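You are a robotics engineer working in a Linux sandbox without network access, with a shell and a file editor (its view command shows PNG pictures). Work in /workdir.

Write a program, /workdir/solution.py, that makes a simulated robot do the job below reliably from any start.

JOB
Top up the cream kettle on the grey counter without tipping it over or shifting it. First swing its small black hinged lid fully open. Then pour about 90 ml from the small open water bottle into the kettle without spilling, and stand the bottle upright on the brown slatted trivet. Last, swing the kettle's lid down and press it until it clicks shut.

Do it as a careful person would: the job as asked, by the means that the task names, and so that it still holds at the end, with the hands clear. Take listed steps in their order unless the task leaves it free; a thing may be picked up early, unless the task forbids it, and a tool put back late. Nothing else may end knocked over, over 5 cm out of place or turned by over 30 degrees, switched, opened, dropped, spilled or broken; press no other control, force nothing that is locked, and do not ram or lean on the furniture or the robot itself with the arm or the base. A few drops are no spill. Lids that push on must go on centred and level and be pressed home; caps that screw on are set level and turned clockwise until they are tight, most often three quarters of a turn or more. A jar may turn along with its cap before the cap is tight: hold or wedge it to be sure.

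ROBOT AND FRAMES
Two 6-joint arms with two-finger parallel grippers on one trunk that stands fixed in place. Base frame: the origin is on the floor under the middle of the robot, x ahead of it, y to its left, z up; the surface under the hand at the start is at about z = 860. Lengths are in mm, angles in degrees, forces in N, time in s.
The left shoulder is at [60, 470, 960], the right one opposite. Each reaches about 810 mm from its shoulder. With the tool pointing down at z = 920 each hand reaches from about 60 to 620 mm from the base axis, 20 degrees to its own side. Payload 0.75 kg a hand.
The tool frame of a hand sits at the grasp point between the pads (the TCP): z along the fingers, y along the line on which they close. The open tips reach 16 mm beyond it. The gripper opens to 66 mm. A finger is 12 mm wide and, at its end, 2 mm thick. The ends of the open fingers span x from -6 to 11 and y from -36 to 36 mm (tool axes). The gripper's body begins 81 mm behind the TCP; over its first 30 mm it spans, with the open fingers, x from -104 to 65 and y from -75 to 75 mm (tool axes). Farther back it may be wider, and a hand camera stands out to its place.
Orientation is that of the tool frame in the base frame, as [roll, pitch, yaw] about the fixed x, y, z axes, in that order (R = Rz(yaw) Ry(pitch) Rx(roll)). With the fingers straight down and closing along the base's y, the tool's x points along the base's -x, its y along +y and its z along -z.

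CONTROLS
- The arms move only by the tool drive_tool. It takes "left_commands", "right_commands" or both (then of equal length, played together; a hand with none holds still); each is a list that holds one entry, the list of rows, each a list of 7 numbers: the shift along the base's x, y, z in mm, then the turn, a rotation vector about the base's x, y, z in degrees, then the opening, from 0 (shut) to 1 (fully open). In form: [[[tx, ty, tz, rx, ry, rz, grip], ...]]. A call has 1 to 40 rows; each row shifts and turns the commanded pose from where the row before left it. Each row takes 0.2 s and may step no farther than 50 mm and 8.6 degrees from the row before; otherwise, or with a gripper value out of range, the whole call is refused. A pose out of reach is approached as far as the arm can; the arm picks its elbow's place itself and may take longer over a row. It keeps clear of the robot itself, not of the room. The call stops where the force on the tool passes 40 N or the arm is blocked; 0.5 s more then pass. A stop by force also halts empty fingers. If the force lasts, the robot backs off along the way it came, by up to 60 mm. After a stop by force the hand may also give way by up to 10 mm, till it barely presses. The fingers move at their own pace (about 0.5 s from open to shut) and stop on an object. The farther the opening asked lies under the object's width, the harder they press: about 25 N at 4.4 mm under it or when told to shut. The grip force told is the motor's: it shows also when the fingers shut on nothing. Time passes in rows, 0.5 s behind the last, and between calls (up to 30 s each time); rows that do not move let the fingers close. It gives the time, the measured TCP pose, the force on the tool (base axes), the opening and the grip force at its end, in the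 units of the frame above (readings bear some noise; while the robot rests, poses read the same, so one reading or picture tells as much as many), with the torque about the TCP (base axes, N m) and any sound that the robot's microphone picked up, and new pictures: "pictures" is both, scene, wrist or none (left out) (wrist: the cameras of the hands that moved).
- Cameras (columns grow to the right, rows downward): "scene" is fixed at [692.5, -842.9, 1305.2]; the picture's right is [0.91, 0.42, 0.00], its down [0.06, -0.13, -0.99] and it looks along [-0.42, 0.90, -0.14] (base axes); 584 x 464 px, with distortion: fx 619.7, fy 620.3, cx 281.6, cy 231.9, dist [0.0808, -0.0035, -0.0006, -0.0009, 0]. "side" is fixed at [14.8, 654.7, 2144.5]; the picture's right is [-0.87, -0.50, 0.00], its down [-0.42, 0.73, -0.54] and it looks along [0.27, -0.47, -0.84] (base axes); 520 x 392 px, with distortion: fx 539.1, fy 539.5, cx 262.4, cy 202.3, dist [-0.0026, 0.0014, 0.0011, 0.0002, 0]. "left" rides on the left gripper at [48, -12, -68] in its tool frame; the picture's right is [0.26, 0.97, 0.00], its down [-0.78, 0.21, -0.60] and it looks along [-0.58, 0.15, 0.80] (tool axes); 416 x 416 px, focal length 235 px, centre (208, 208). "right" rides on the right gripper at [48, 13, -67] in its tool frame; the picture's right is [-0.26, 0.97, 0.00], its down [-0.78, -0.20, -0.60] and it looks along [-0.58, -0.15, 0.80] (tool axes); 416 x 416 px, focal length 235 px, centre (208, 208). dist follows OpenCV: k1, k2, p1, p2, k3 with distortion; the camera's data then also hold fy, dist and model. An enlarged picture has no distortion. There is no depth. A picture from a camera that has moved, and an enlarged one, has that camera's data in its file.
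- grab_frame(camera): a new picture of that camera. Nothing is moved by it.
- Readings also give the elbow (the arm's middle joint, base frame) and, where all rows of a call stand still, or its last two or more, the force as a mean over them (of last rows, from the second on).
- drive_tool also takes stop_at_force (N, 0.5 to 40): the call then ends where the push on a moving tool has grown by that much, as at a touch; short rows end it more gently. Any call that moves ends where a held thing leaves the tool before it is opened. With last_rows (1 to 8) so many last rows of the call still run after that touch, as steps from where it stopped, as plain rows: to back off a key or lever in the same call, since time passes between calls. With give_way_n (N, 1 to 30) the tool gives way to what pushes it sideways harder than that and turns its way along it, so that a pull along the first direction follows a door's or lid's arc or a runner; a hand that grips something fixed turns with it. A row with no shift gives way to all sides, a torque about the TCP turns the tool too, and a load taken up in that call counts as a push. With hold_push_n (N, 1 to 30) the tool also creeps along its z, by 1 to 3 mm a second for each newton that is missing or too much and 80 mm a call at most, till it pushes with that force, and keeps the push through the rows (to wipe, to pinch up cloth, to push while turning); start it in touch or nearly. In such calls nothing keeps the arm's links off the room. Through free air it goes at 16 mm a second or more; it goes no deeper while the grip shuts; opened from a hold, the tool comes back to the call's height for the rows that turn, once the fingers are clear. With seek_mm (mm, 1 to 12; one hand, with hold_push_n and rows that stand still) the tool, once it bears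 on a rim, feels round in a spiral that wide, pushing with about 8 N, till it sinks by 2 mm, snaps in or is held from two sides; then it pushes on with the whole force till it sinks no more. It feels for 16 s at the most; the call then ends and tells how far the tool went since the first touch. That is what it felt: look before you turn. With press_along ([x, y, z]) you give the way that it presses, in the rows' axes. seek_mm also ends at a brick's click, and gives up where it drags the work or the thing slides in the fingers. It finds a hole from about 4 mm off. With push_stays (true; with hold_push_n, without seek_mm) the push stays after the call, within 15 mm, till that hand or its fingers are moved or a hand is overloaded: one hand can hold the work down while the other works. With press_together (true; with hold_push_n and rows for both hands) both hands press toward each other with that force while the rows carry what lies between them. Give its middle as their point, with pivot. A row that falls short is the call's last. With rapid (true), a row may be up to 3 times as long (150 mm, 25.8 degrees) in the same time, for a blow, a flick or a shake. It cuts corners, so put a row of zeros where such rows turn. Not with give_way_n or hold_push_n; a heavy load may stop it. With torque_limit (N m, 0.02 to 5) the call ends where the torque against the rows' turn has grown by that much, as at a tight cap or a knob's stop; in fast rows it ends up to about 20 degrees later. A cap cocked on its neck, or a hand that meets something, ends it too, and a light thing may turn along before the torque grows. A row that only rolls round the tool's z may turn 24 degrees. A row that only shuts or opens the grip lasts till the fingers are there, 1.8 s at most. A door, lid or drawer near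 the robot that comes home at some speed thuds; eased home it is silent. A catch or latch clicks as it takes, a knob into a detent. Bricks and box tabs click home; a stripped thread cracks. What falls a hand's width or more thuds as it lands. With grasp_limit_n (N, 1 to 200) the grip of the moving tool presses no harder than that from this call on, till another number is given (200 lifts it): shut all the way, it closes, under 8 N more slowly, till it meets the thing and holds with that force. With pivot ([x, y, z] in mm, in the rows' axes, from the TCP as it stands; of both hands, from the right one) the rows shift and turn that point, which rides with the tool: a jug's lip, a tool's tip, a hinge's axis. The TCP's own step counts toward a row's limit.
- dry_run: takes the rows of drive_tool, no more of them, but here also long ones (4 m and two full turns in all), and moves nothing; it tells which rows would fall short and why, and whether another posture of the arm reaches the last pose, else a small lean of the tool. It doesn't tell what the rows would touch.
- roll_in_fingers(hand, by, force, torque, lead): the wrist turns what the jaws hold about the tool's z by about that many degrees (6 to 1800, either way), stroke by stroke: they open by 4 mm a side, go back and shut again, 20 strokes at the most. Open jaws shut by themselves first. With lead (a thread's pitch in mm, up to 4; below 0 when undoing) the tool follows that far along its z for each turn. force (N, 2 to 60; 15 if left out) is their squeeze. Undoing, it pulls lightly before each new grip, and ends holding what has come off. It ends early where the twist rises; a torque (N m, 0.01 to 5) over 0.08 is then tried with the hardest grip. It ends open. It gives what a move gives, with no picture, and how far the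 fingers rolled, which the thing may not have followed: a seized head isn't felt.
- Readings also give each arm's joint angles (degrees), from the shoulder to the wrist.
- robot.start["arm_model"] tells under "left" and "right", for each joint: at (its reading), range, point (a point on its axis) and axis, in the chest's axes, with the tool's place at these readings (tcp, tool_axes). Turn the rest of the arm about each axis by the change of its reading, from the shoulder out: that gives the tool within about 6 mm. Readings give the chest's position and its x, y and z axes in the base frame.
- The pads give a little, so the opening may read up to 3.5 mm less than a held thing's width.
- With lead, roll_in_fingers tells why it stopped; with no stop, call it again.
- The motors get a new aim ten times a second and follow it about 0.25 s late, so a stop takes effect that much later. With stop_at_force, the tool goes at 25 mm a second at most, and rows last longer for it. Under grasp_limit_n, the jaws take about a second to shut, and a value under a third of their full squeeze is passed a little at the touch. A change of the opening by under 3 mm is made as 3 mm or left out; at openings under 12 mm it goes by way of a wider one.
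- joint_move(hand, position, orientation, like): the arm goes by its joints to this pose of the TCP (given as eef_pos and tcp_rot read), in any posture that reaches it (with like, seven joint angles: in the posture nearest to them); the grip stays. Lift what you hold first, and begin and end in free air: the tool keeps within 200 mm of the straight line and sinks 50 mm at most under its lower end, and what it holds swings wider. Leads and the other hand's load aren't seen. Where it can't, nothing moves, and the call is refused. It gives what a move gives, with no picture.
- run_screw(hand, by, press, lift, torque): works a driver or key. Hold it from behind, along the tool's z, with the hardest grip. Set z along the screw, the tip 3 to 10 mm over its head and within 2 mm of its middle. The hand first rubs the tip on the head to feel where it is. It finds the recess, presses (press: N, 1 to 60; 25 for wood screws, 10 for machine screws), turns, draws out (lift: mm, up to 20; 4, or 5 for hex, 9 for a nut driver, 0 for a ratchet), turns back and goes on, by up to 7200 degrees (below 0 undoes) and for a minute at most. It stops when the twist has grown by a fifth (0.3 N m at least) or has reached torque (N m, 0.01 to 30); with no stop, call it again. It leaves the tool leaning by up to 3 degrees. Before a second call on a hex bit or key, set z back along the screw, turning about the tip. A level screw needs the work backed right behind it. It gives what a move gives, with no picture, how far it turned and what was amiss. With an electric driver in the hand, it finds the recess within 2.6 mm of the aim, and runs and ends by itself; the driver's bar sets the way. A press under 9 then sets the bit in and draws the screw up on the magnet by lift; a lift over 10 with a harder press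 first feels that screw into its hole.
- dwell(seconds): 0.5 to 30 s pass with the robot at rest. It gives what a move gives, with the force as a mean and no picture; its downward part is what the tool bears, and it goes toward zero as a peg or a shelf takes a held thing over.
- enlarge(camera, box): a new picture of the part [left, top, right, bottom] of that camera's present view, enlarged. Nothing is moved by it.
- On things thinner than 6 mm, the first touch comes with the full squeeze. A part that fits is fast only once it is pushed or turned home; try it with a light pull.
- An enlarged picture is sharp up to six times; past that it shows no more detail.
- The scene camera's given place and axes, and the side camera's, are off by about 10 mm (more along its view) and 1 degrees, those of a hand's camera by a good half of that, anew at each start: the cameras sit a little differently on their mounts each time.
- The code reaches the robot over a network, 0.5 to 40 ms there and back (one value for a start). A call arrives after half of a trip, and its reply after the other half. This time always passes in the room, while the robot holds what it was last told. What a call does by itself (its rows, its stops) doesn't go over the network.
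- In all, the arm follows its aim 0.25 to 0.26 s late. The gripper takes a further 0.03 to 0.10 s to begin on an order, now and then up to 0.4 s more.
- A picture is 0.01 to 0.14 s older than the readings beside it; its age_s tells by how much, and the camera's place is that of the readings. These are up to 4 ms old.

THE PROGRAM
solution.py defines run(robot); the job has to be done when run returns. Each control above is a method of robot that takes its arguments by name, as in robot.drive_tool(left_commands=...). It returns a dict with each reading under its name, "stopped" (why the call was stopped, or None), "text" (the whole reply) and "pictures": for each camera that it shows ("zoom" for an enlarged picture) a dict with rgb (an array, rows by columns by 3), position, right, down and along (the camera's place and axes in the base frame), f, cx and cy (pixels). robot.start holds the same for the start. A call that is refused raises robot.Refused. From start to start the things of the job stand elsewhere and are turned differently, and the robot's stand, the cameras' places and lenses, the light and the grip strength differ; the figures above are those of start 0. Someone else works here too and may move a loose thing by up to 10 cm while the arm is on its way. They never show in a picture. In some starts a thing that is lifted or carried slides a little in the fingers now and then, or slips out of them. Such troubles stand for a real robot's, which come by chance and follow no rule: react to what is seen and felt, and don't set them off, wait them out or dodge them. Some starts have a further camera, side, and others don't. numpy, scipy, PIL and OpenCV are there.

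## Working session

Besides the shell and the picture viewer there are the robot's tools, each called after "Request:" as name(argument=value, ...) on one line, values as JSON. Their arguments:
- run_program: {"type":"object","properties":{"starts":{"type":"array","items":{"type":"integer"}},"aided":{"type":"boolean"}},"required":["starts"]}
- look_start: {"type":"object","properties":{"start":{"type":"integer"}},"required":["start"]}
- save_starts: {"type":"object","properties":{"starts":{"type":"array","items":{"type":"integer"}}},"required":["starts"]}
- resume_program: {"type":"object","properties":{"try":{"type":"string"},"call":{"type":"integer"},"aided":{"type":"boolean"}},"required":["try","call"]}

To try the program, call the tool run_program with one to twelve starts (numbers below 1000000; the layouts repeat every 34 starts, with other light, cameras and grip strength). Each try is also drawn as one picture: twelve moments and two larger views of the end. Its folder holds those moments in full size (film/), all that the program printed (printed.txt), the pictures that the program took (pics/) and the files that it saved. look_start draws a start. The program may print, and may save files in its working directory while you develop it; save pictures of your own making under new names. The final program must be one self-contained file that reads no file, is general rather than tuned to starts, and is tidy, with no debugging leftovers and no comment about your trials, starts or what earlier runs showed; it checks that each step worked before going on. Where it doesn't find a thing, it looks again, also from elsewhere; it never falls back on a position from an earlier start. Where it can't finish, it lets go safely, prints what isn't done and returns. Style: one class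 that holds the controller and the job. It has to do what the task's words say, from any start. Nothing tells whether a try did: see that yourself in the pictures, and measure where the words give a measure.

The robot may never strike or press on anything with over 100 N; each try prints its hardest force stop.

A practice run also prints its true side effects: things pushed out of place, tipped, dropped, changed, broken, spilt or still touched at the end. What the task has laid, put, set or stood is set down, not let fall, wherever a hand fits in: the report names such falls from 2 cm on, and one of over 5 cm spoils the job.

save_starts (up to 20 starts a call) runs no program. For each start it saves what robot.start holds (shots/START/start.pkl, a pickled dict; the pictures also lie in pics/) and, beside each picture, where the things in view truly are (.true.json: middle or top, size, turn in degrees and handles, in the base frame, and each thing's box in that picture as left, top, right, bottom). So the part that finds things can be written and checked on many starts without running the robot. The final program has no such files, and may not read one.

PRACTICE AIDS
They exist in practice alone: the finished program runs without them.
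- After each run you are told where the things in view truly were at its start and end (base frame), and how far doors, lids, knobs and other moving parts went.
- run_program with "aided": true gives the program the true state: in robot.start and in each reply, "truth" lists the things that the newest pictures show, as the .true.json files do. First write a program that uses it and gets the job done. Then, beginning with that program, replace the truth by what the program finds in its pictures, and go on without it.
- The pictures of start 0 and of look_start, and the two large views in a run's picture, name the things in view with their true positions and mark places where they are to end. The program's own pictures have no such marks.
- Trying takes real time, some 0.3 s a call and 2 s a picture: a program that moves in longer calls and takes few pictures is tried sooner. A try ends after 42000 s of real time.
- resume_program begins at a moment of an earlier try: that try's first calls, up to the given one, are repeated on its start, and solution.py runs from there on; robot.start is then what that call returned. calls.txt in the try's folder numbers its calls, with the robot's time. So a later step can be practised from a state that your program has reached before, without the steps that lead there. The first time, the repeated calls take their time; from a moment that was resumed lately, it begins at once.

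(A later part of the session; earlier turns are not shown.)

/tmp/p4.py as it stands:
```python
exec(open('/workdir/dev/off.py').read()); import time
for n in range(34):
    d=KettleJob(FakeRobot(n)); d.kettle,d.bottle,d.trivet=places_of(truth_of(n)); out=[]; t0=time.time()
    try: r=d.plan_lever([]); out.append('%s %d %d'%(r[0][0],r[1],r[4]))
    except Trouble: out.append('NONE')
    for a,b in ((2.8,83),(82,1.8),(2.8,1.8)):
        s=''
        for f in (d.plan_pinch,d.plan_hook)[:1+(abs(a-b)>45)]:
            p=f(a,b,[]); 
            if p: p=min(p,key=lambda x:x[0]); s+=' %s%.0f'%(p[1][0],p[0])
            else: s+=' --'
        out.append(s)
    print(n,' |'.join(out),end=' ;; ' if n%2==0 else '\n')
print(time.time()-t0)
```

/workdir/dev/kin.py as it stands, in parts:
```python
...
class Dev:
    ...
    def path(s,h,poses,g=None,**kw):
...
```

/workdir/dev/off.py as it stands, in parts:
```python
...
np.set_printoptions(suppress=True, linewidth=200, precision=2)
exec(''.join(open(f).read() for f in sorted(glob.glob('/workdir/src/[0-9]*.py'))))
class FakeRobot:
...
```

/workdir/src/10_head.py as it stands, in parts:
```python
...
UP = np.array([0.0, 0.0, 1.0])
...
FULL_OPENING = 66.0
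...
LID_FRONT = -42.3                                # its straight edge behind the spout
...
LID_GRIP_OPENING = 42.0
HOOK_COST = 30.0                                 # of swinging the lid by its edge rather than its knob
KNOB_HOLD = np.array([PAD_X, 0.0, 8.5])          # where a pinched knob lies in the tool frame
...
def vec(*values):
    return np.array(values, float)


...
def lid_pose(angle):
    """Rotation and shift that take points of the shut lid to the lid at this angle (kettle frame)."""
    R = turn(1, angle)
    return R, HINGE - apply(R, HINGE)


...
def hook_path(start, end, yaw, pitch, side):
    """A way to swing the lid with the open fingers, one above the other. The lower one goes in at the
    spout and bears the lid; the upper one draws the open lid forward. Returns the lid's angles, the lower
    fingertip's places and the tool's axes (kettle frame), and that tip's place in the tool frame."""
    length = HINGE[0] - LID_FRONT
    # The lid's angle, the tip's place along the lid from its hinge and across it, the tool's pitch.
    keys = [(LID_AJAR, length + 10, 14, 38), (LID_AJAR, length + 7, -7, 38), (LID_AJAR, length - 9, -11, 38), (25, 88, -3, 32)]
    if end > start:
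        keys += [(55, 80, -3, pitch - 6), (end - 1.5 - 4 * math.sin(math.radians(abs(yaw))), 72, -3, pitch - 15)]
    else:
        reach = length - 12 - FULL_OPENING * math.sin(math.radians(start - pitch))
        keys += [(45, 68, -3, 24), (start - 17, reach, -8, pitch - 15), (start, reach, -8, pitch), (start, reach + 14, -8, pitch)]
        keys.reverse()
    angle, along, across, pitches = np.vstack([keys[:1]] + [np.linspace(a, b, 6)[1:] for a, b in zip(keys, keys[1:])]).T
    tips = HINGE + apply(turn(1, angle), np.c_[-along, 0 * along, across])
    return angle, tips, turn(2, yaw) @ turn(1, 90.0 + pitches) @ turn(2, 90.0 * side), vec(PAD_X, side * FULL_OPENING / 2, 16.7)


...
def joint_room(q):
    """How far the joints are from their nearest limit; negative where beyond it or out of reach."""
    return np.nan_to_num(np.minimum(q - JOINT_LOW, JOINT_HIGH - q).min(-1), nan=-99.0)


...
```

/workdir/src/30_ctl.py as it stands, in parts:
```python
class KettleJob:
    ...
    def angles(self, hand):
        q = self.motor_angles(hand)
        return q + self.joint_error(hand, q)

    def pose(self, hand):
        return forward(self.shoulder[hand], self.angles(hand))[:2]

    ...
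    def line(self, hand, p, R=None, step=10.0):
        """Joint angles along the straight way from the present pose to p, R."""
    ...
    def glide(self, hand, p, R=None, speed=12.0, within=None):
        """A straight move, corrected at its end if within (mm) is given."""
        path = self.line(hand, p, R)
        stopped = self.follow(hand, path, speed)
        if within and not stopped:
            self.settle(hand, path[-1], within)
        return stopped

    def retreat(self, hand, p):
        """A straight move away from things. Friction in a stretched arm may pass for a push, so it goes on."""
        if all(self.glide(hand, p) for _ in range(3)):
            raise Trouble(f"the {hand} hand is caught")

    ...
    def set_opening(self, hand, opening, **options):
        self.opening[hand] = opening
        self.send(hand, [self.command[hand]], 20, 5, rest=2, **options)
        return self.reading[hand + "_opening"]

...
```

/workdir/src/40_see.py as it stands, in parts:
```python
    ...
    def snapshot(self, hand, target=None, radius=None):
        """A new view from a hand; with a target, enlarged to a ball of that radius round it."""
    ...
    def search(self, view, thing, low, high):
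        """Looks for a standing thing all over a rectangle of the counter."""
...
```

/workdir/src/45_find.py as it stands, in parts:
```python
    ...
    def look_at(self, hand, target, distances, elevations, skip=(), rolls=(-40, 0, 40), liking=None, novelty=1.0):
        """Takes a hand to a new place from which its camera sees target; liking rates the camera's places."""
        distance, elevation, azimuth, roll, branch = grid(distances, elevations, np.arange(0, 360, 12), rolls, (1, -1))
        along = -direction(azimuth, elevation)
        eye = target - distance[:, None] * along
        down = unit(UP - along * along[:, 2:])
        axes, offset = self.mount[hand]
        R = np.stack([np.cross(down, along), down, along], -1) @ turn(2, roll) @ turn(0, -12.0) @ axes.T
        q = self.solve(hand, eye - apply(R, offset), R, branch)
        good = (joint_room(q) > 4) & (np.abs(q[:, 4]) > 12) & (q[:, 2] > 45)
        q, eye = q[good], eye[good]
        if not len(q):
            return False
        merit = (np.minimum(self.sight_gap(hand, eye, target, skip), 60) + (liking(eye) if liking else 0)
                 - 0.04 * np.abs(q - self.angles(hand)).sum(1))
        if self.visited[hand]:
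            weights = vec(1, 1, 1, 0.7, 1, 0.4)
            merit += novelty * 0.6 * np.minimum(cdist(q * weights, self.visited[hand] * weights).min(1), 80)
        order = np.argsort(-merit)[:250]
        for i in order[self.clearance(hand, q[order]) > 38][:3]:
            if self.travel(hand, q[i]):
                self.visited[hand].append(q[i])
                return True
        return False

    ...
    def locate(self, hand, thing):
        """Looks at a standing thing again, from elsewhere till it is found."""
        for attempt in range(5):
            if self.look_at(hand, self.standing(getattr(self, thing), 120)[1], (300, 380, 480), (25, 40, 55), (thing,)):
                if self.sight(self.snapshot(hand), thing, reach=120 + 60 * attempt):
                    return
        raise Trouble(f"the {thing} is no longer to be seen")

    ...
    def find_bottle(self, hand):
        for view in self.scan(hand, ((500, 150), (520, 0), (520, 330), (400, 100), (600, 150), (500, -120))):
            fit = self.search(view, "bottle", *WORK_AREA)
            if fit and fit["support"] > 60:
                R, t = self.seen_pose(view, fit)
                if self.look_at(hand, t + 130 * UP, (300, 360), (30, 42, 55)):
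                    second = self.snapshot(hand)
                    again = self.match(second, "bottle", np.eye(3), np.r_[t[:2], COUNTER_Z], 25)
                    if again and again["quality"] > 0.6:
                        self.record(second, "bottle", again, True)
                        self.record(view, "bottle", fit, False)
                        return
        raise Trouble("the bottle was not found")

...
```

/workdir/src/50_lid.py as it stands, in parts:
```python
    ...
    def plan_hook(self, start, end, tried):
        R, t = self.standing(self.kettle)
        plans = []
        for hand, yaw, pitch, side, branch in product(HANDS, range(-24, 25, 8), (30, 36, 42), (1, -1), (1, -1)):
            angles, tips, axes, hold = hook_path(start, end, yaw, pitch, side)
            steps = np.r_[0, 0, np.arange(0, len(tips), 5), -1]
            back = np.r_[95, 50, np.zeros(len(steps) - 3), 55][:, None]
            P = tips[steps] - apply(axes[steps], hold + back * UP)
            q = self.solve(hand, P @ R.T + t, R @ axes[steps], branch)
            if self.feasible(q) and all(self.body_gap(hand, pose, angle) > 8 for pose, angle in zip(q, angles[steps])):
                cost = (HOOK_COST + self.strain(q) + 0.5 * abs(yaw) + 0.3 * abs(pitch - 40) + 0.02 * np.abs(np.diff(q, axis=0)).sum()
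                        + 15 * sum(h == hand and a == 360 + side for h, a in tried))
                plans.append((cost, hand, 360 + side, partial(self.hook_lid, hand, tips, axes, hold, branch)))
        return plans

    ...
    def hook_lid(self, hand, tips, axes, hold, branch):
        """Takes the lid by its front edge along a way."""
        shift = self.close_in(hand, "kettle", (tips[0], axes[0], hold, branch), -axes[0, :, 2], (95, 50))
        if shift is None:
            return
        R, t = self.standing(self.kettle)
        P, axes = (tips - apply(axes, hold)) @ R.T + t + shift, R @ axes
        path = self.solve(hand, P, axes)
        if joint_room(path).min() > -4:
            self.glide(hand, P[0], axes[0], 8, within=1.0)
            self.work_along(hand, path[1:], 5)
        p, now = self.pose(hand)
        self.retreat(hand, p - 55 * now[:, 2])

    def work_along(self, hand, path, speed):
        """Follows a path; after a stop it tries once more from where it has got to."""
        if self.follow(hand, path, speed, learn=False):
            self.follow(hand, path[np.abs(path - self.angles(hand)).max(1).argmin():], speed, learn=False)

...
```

```bash
cd /workdir; sed -i 's/vec(PAD_X, side \* FULL_OPENING \/ 2, 16.7)/vec(PAD_X, -side * FULL_OPENING \/ 2, 16.7)/' src/10_head.py
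cat > /tmp/h2.py <<'E'
exec(open('/workdir/dev/off.py').read())
S=2.2; im=np.full((520,1400,3),255,np.uint8)
def pt(P,o): return (int(o+ (P[0]+170)*S), int(500-(P[2]-150)*S))
for o,(a,b,pitch) in ((0,(2.8,83,42)),(700,(82,1.8,36))):
    ang,tips,axes,hold=hook_path(a,b,0,pitch,1)
    for seg in (((-57,0,150),(-57,0,196)),((57,0,150),(57,0,196)),((-57,0,170),(-81,0,198))): cv2.line(im,pt(seg[0],o),pt(seg[1],o),(0,0,0),2)
    for k,i in enumerate(range(0,len(ang),5)):
        col=[int(c) for c in cv2.applyColorMap(np.uint8([[k*32]]),cv2.COLORMAP_TURBO)[0,0]]
        R,t=lid_pose(ang[i]); L=np.array([(58,0,196),(LID_FRONT,0,196),(LID_FRONT,0,201.7),(-17,0,206),(-17,0,215),(-24,0,216),(-24,0,222.7),(-1,0,222.7),(-1,0,216),(-8,0,215),(-8,0,206),(58,0,198)])@R.T+t
        cv2.polylines(im,[np.array([pt(p,o) for p in L])],True,col,1,cv2.LINE_AA)
        p=tips[i]-axes[i]@hold
        for s in (1,-1):
            F=np.array([(0,s*(33+5.8),-49),(0,s*33,16.7),(0,s*35.1,16.7),(0,s*62,-49)])@axes[i].T+p
            cv2.polylines(im,[np.array([pt(q,o) for q in F])],False,col,1,cv2.LINE_AA)
cv2.imwrite('/tmp/m.png',im)
E
python3 /tmp/h2.py; python3 /tmp/p4.py | grep -oE '(^| )(5|11|18|20|30|33) [rl] [^;]*'; grep -v "rec . k" runs/024_start37/dev.txt | head -20 | cut -c1-120
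```

```text
 5 r 5 75 | -- r34 | -- r42 | r-4
 11 r 0 75 | -- r34 | -- r37 | r-4
18 r -35 75 | l94 r93 | l71 -- | r5 
20 r -5 75 | -- r45 | -- r91 | r-0 
30 r 10 75 | -- r34 | -- r39 | r-4 
 33 r -15 75 | l22 r55 | l33 r108 | r1
[37 56 4m] look_at FAILED
[42 63 4m] look_at FAILED
[44 66 4m] look_at FAILED
[47 71 4m] look_at FAILED
[51 75 5m] look_at FAILED
[51 75 5m] Traceback (most recent call last):
  File "solution.py", line 1987, in run
    d.survey(); d.store(); d.open_lid(); d.store(); d.close_lid()
    ~~~~~~~~^^
  File "solution.py", line 1933, in f
    try: r = getattr(KettleJob, name)(self, *a, **k)
             ~~~~~~~~~~~~~~~~~~~~~~~~^^^^^^^^^^^^^^^
  File "solution.py", line 1268, in survey
    self.find_bottle("left")
    ~~~~~~~~~~~~~~~~^^^^^^^^
  File "solution.py", line 1246, in find_bottle
    raise Trouble("the bottle was not found")
<run_path>.Trouble: the bottle was not found
```

View /tmp/m.png

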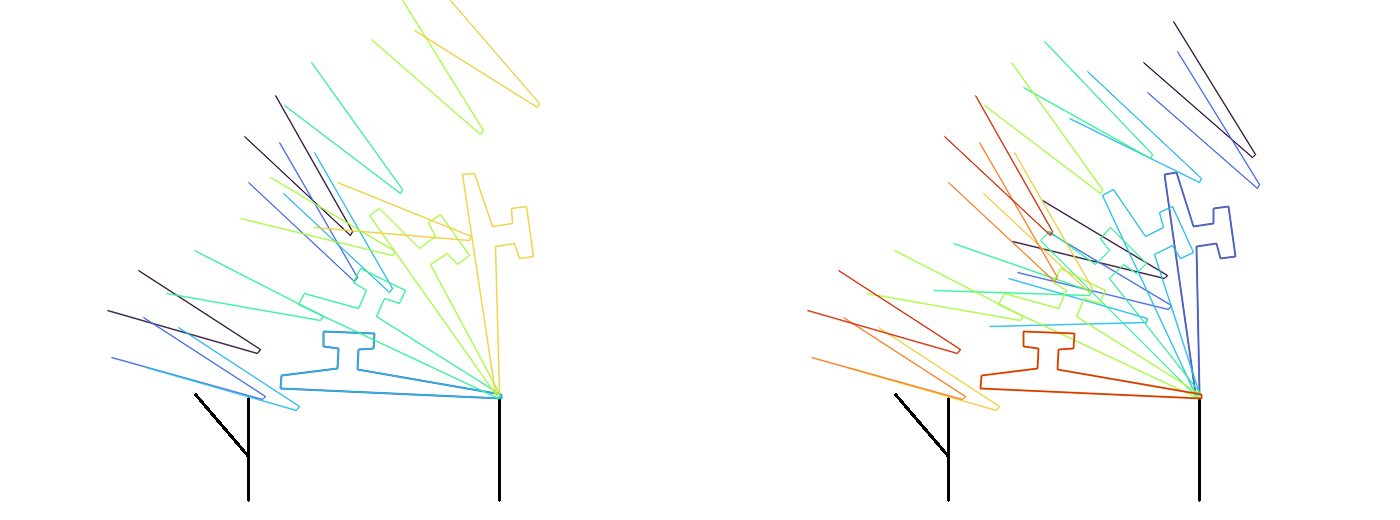

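```bash
cd /workdir; cat > /tmp/ed.py <<'E'
import re
def sub(f,a,b,n=1):
    s=open(f).read(); assert s.count(a)>=1,(f,a); assert n==0 or s.count(a)==n,(f,a,s.count(a)); open(f,'w').write(s.replace(a,b))
def subdef(f,name,new,ind=''):
    s=open(f).read(); m=re.search(r'^%sdef %s\(.*?(?=^%s(?:def |@|# -----)|\Z)'%(ind,name,ind),s,re.S|re.M); assert m,name
    tail=m.group(0)[len(m.group(0).rstrip('\n')):]
    open(f,'w').write(s[:m.start()]+new.strip('\n')+tail+s[m.end():])
H,S,C,SEE,F,L,B,J=('/workdir/src/'+x for x in('10_head.py','20_shapes.py','30_ctl.py','40_see.py','45_find.py','50_lid.py','60_bottle.py','70_job.py'))
E
python3 - <<'E'
exec(open('/tmp/ed.py').read())
sub(H,'''        reach = length - 12 - FULL_OPENING * math.sin(math.radians(start - pitch))
        keys += [(45, 68, -3, 24), (start - 17, reach, -8, pitch - 15), (start, reach, -8, pitch), (start, reach + 14, -8, pitch)]
''','''        reach = length - 12 - HOOK_OPENING * math.sin(math.radians(start - pitch))
        keys += [(38, 68, -3, 26), (start - 33, reach + 3, -8, pitch - 13), (start, reach, -8, pitch), (start, reach + 14, -8, pitch)]
''')
sub(H,'-side * FULL_OPENING / 2','-side * HOOK_OPENING / 2')
sub(H,'HOOK_COST = 30.0 ','HOOK_OPENING = 58.0\nHOOK_COST = 30.0 ')
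sub(L,'''        if joint_room(path).min() > -4:
            self.glide(hand, P[0], axes[0], 8, within=1.0)
            self.work_along(hand, path[1:], 5)
        p, now = self.pose(hand)
        self.retreat(hand, p - 55 * now[:, 2])
''','''        if joint_room(path).min() > -4:
            self.set_opening(hand, HOOK_OPENING)
            self.glide(hand, P[0], axes[0], 8, within=1.0)
            self.work_along(hand, path[1:], 5)
        p, now = self.pose(hand)
        self.retreat(hand, p - 55 * now[:, 2])
        self.set_opening(hand, FULL_OPENING)
''')
sub(L,'range(-24, 25, 8), (30, 36, 42)','range(-32, 33, 8), (30, 36, 42)')
sub(L,'+ 0.5 * abs(yaw) + 0.3','+ 0.03 * yaw ** 2 + 0.3')
sub(F,'''                 - 0.04 * np.abs(q - self.angles(hand)).sum(1))''','''                 - 0.04 * np.abs(q - self.angles(hand)).sum(1) - 0.2 * np.maximum(np.linalg.norm(eye - target, axis=1) - 450, 0))''')
sub(F,'t + 130 * UP, (300, 360), (30, 42, 55))','t + 130 * UP, (300, 360, 450, 560), (30, 42, 55), liking=lambda eye: -0.1 * np.linalg.norm(eye - t, axis=1))')
sub(F,'(300, 380, 480), (25, 40, 55), (thing,))','(300, 380, 480, 600), (25, 40, 55), (thing,))')
sub(F,"second = self.snapshot(hand)","second = self.snapshot(hand, t + 110 * UP, 240)")
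E
cat > /tmp/h3.py <<'E'
exec(open('/workdir/dev/off.py').read())
L=np.array([(58,196),(LID_FRONT,196),(LID_FRONT,201.7),(-17,206),(-17,215),(-24,216),(-24,222.7),(-1,222.7),(-1,216),(-8,215),(-8,206),(58,198)])
Ld=np.vstack([np.linspace(a,b,int(np.linalg.norm(b-a))+2) for a,b in zip(L,np.roll(L,-1,0))]); Ld=np.c_[Ld[:,0],0*Ld[:,0],Ld[:,1]]
A=np.arange(2.8,82.01,.2); R,t=lid_pose(A); W=np.einsum('aij,pj->api',R,Ld)+t[:,None]
def hits(p,ax):
    X=(W-p)@ax; k=16.7-X[...,2]; y=np.abs(X[...,1])-HOOK_OPENING/2
    return ((k>0)&(k<80)&(y>0.088*k)&(y<2.1+.407*k)).any(1)
def sim(a,b,pitch,e):
    ang,tips,axes,hold=hook_path(a,b,0,pitch,1); i=0 if a<10 else len(A)-1; fall=0; jam=0; top=0
    for s in np.linspace(0,len(ang)-1.001,260):
        j=int(s); f=s-j; ax=axes[j] if f<.5 else axes[j+1]; p=(1-f)*tips[j]+f*tips[j+1]-ax@hold+e; h=hits(p,ax)
        if h[i]:
            free=np.flatnonzero(~h); k=free[np.abs(free-i).argmin()]
            if abs(k-i)>25: jam+=1; continue
            i=k
        i0=i
        while A[i]<76 and i>0 and not h[i-1]: i-=1
        while A[i]>79 and i<len(A)-1 and not h[i+1]: i+=1
        fall=max(fall,A[i0]-A[i])
    return '%3.0f/%2.0f%s'%(A[i],fall,'J%-2d'%jam if jam else '   ')
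E_=[(0,0),(4,0),(-4,0),(0,4),(0,-4),(4,4),(-4,4),(4,-4),(-4,-4),(0,7)]; print(E_)
for a,b in((2.8,83),(82,1.8)):
    for pitch in (30,42): print(a,pitch,*[sim(a,b,pitch,vec(x,0,z)) for x,z in E_])
E
python3 /tmp/h3.py;  python3 /tmp/p4.py | grep -oE '(^| )(5|11|18|20|30|33) [rl] [^;]*'
```

```text
[(0, 0), (4, 0), (-4, 0), (0, 4), (0, -4), (4, 4), (-4, 4), (4, -4), (-4, -4), (0, 7)]
2.8 30  82/ 0     82/ 0J5   78/ 0     82/ 0     82/ 0     82/ 0J6   82/ 0     82/ 0J5   78/ 0     82/ 0J1 
2.8 42  82/ 0     82/ 0J5   78/ 0     82/ 0     82/ 0     82/ 0J6   82/ 0     82/ 0J4   77/ 0     82/ 0J1 
82 30   3/20      3/18      3/21      3/21      3/19      3/19      3/23      3/16      3/20      3/22   
82 42   3/28      3/26      3/28      3/28      3/27      3/27      3/29      3/23J5    3/28      3/28   
 5 r 5 75 | -- r34 | -- r39 | r-4
 11 r 0 75 | -- r34 | -- r37 | r-4
18 r -35 75 | l94 r93 | l71 r150 | r5 
20 r -5 75 | -- r44 | -- r81 | r-0 
30 r 10 75 | -- r34 | -- r39 | r-4 
 33 r -15 75 | l22 r51 | l33 r103 | r1
```

```bash
cd /workdir; ls; ls src dev; wc -l src/*.py; cat dev/build.sh; cat /tmp/ed.py; ls runs | tail -20
```

```text
dev
pics
runs
shots
solution.py
src
start0
dev:
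build.sh
dbg.py
e1.py
e2.py
e3.py
e4.py
f1.py
f2.py
f3.py
f4.py
f5.py
kin.py
mont.py
off.py
rect.py
trk.py
x1.py
x2.py
x3.py
x4.py
x5.py
x6.py
x7.py
x8.py
x9.py

src:
10_head.py
20_shapes.py
30_ctl.py
40_see.py
45_find.py
50_lid.py
60_bottle.py
70_job.py
  327 src/10_head.py
  313 src/20_shapes.py
  306 src/30_ctl.py
  194 src/40_see.py
  157 src/45_find.py
  229 src/50_lid.py
  313 src/60_bottle.py
   35 src/70_job.py
 1874 total
#!/bin/bash
# usage: build.sh [extra dev files...]  (class parts, then run(), then dev overrides)
cd /workdir; cat src/[0-9]*.py "$@" > solution.py; python3 -m py_compile solution.py && rm -rf __pycache__ && wc -l solution.py
import re
def sub(f,a,b,n=1):
    s=open(f).read(); assert s.count(a)>=1,(f,a); assert n==0 or s.count(a)==n,(f,a,s.count(a)); open(f,'w').write(s.replace(a,b))
def subdef(f,name,new,ind=''):
    s=open(f).read(); m=re.search(r'^%sdef %s\(.*?(?=^%s(?:def |@|# -----)|\Z)'%(ind,name,ind),s,re.S|re.M); assert m,name
    tail=m.group(0)[len(m.group(0).rstrip('\n')):]
    open(f,'w').write(s[:m.start()]+new.strip('\n')+tail+s[m.end():])
H,S,C,SEE,F,L,B,J=('/workdir/src/'+x for x in('10_head.py','20_shapes.py','30_ctl.py','40_see.py','45_find.py','50_lid.py','60_bottle.py','70_job.py'))
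016_start90
017_start0
017_start90
018_start90
019_start90
020_start90
021_start90
022_start34
022_start36
023_start36
023_start42
023_start47
024_start37
024_start39
024_start45
024_start52
024_start54
024_start57
024_start64
024_start81
```

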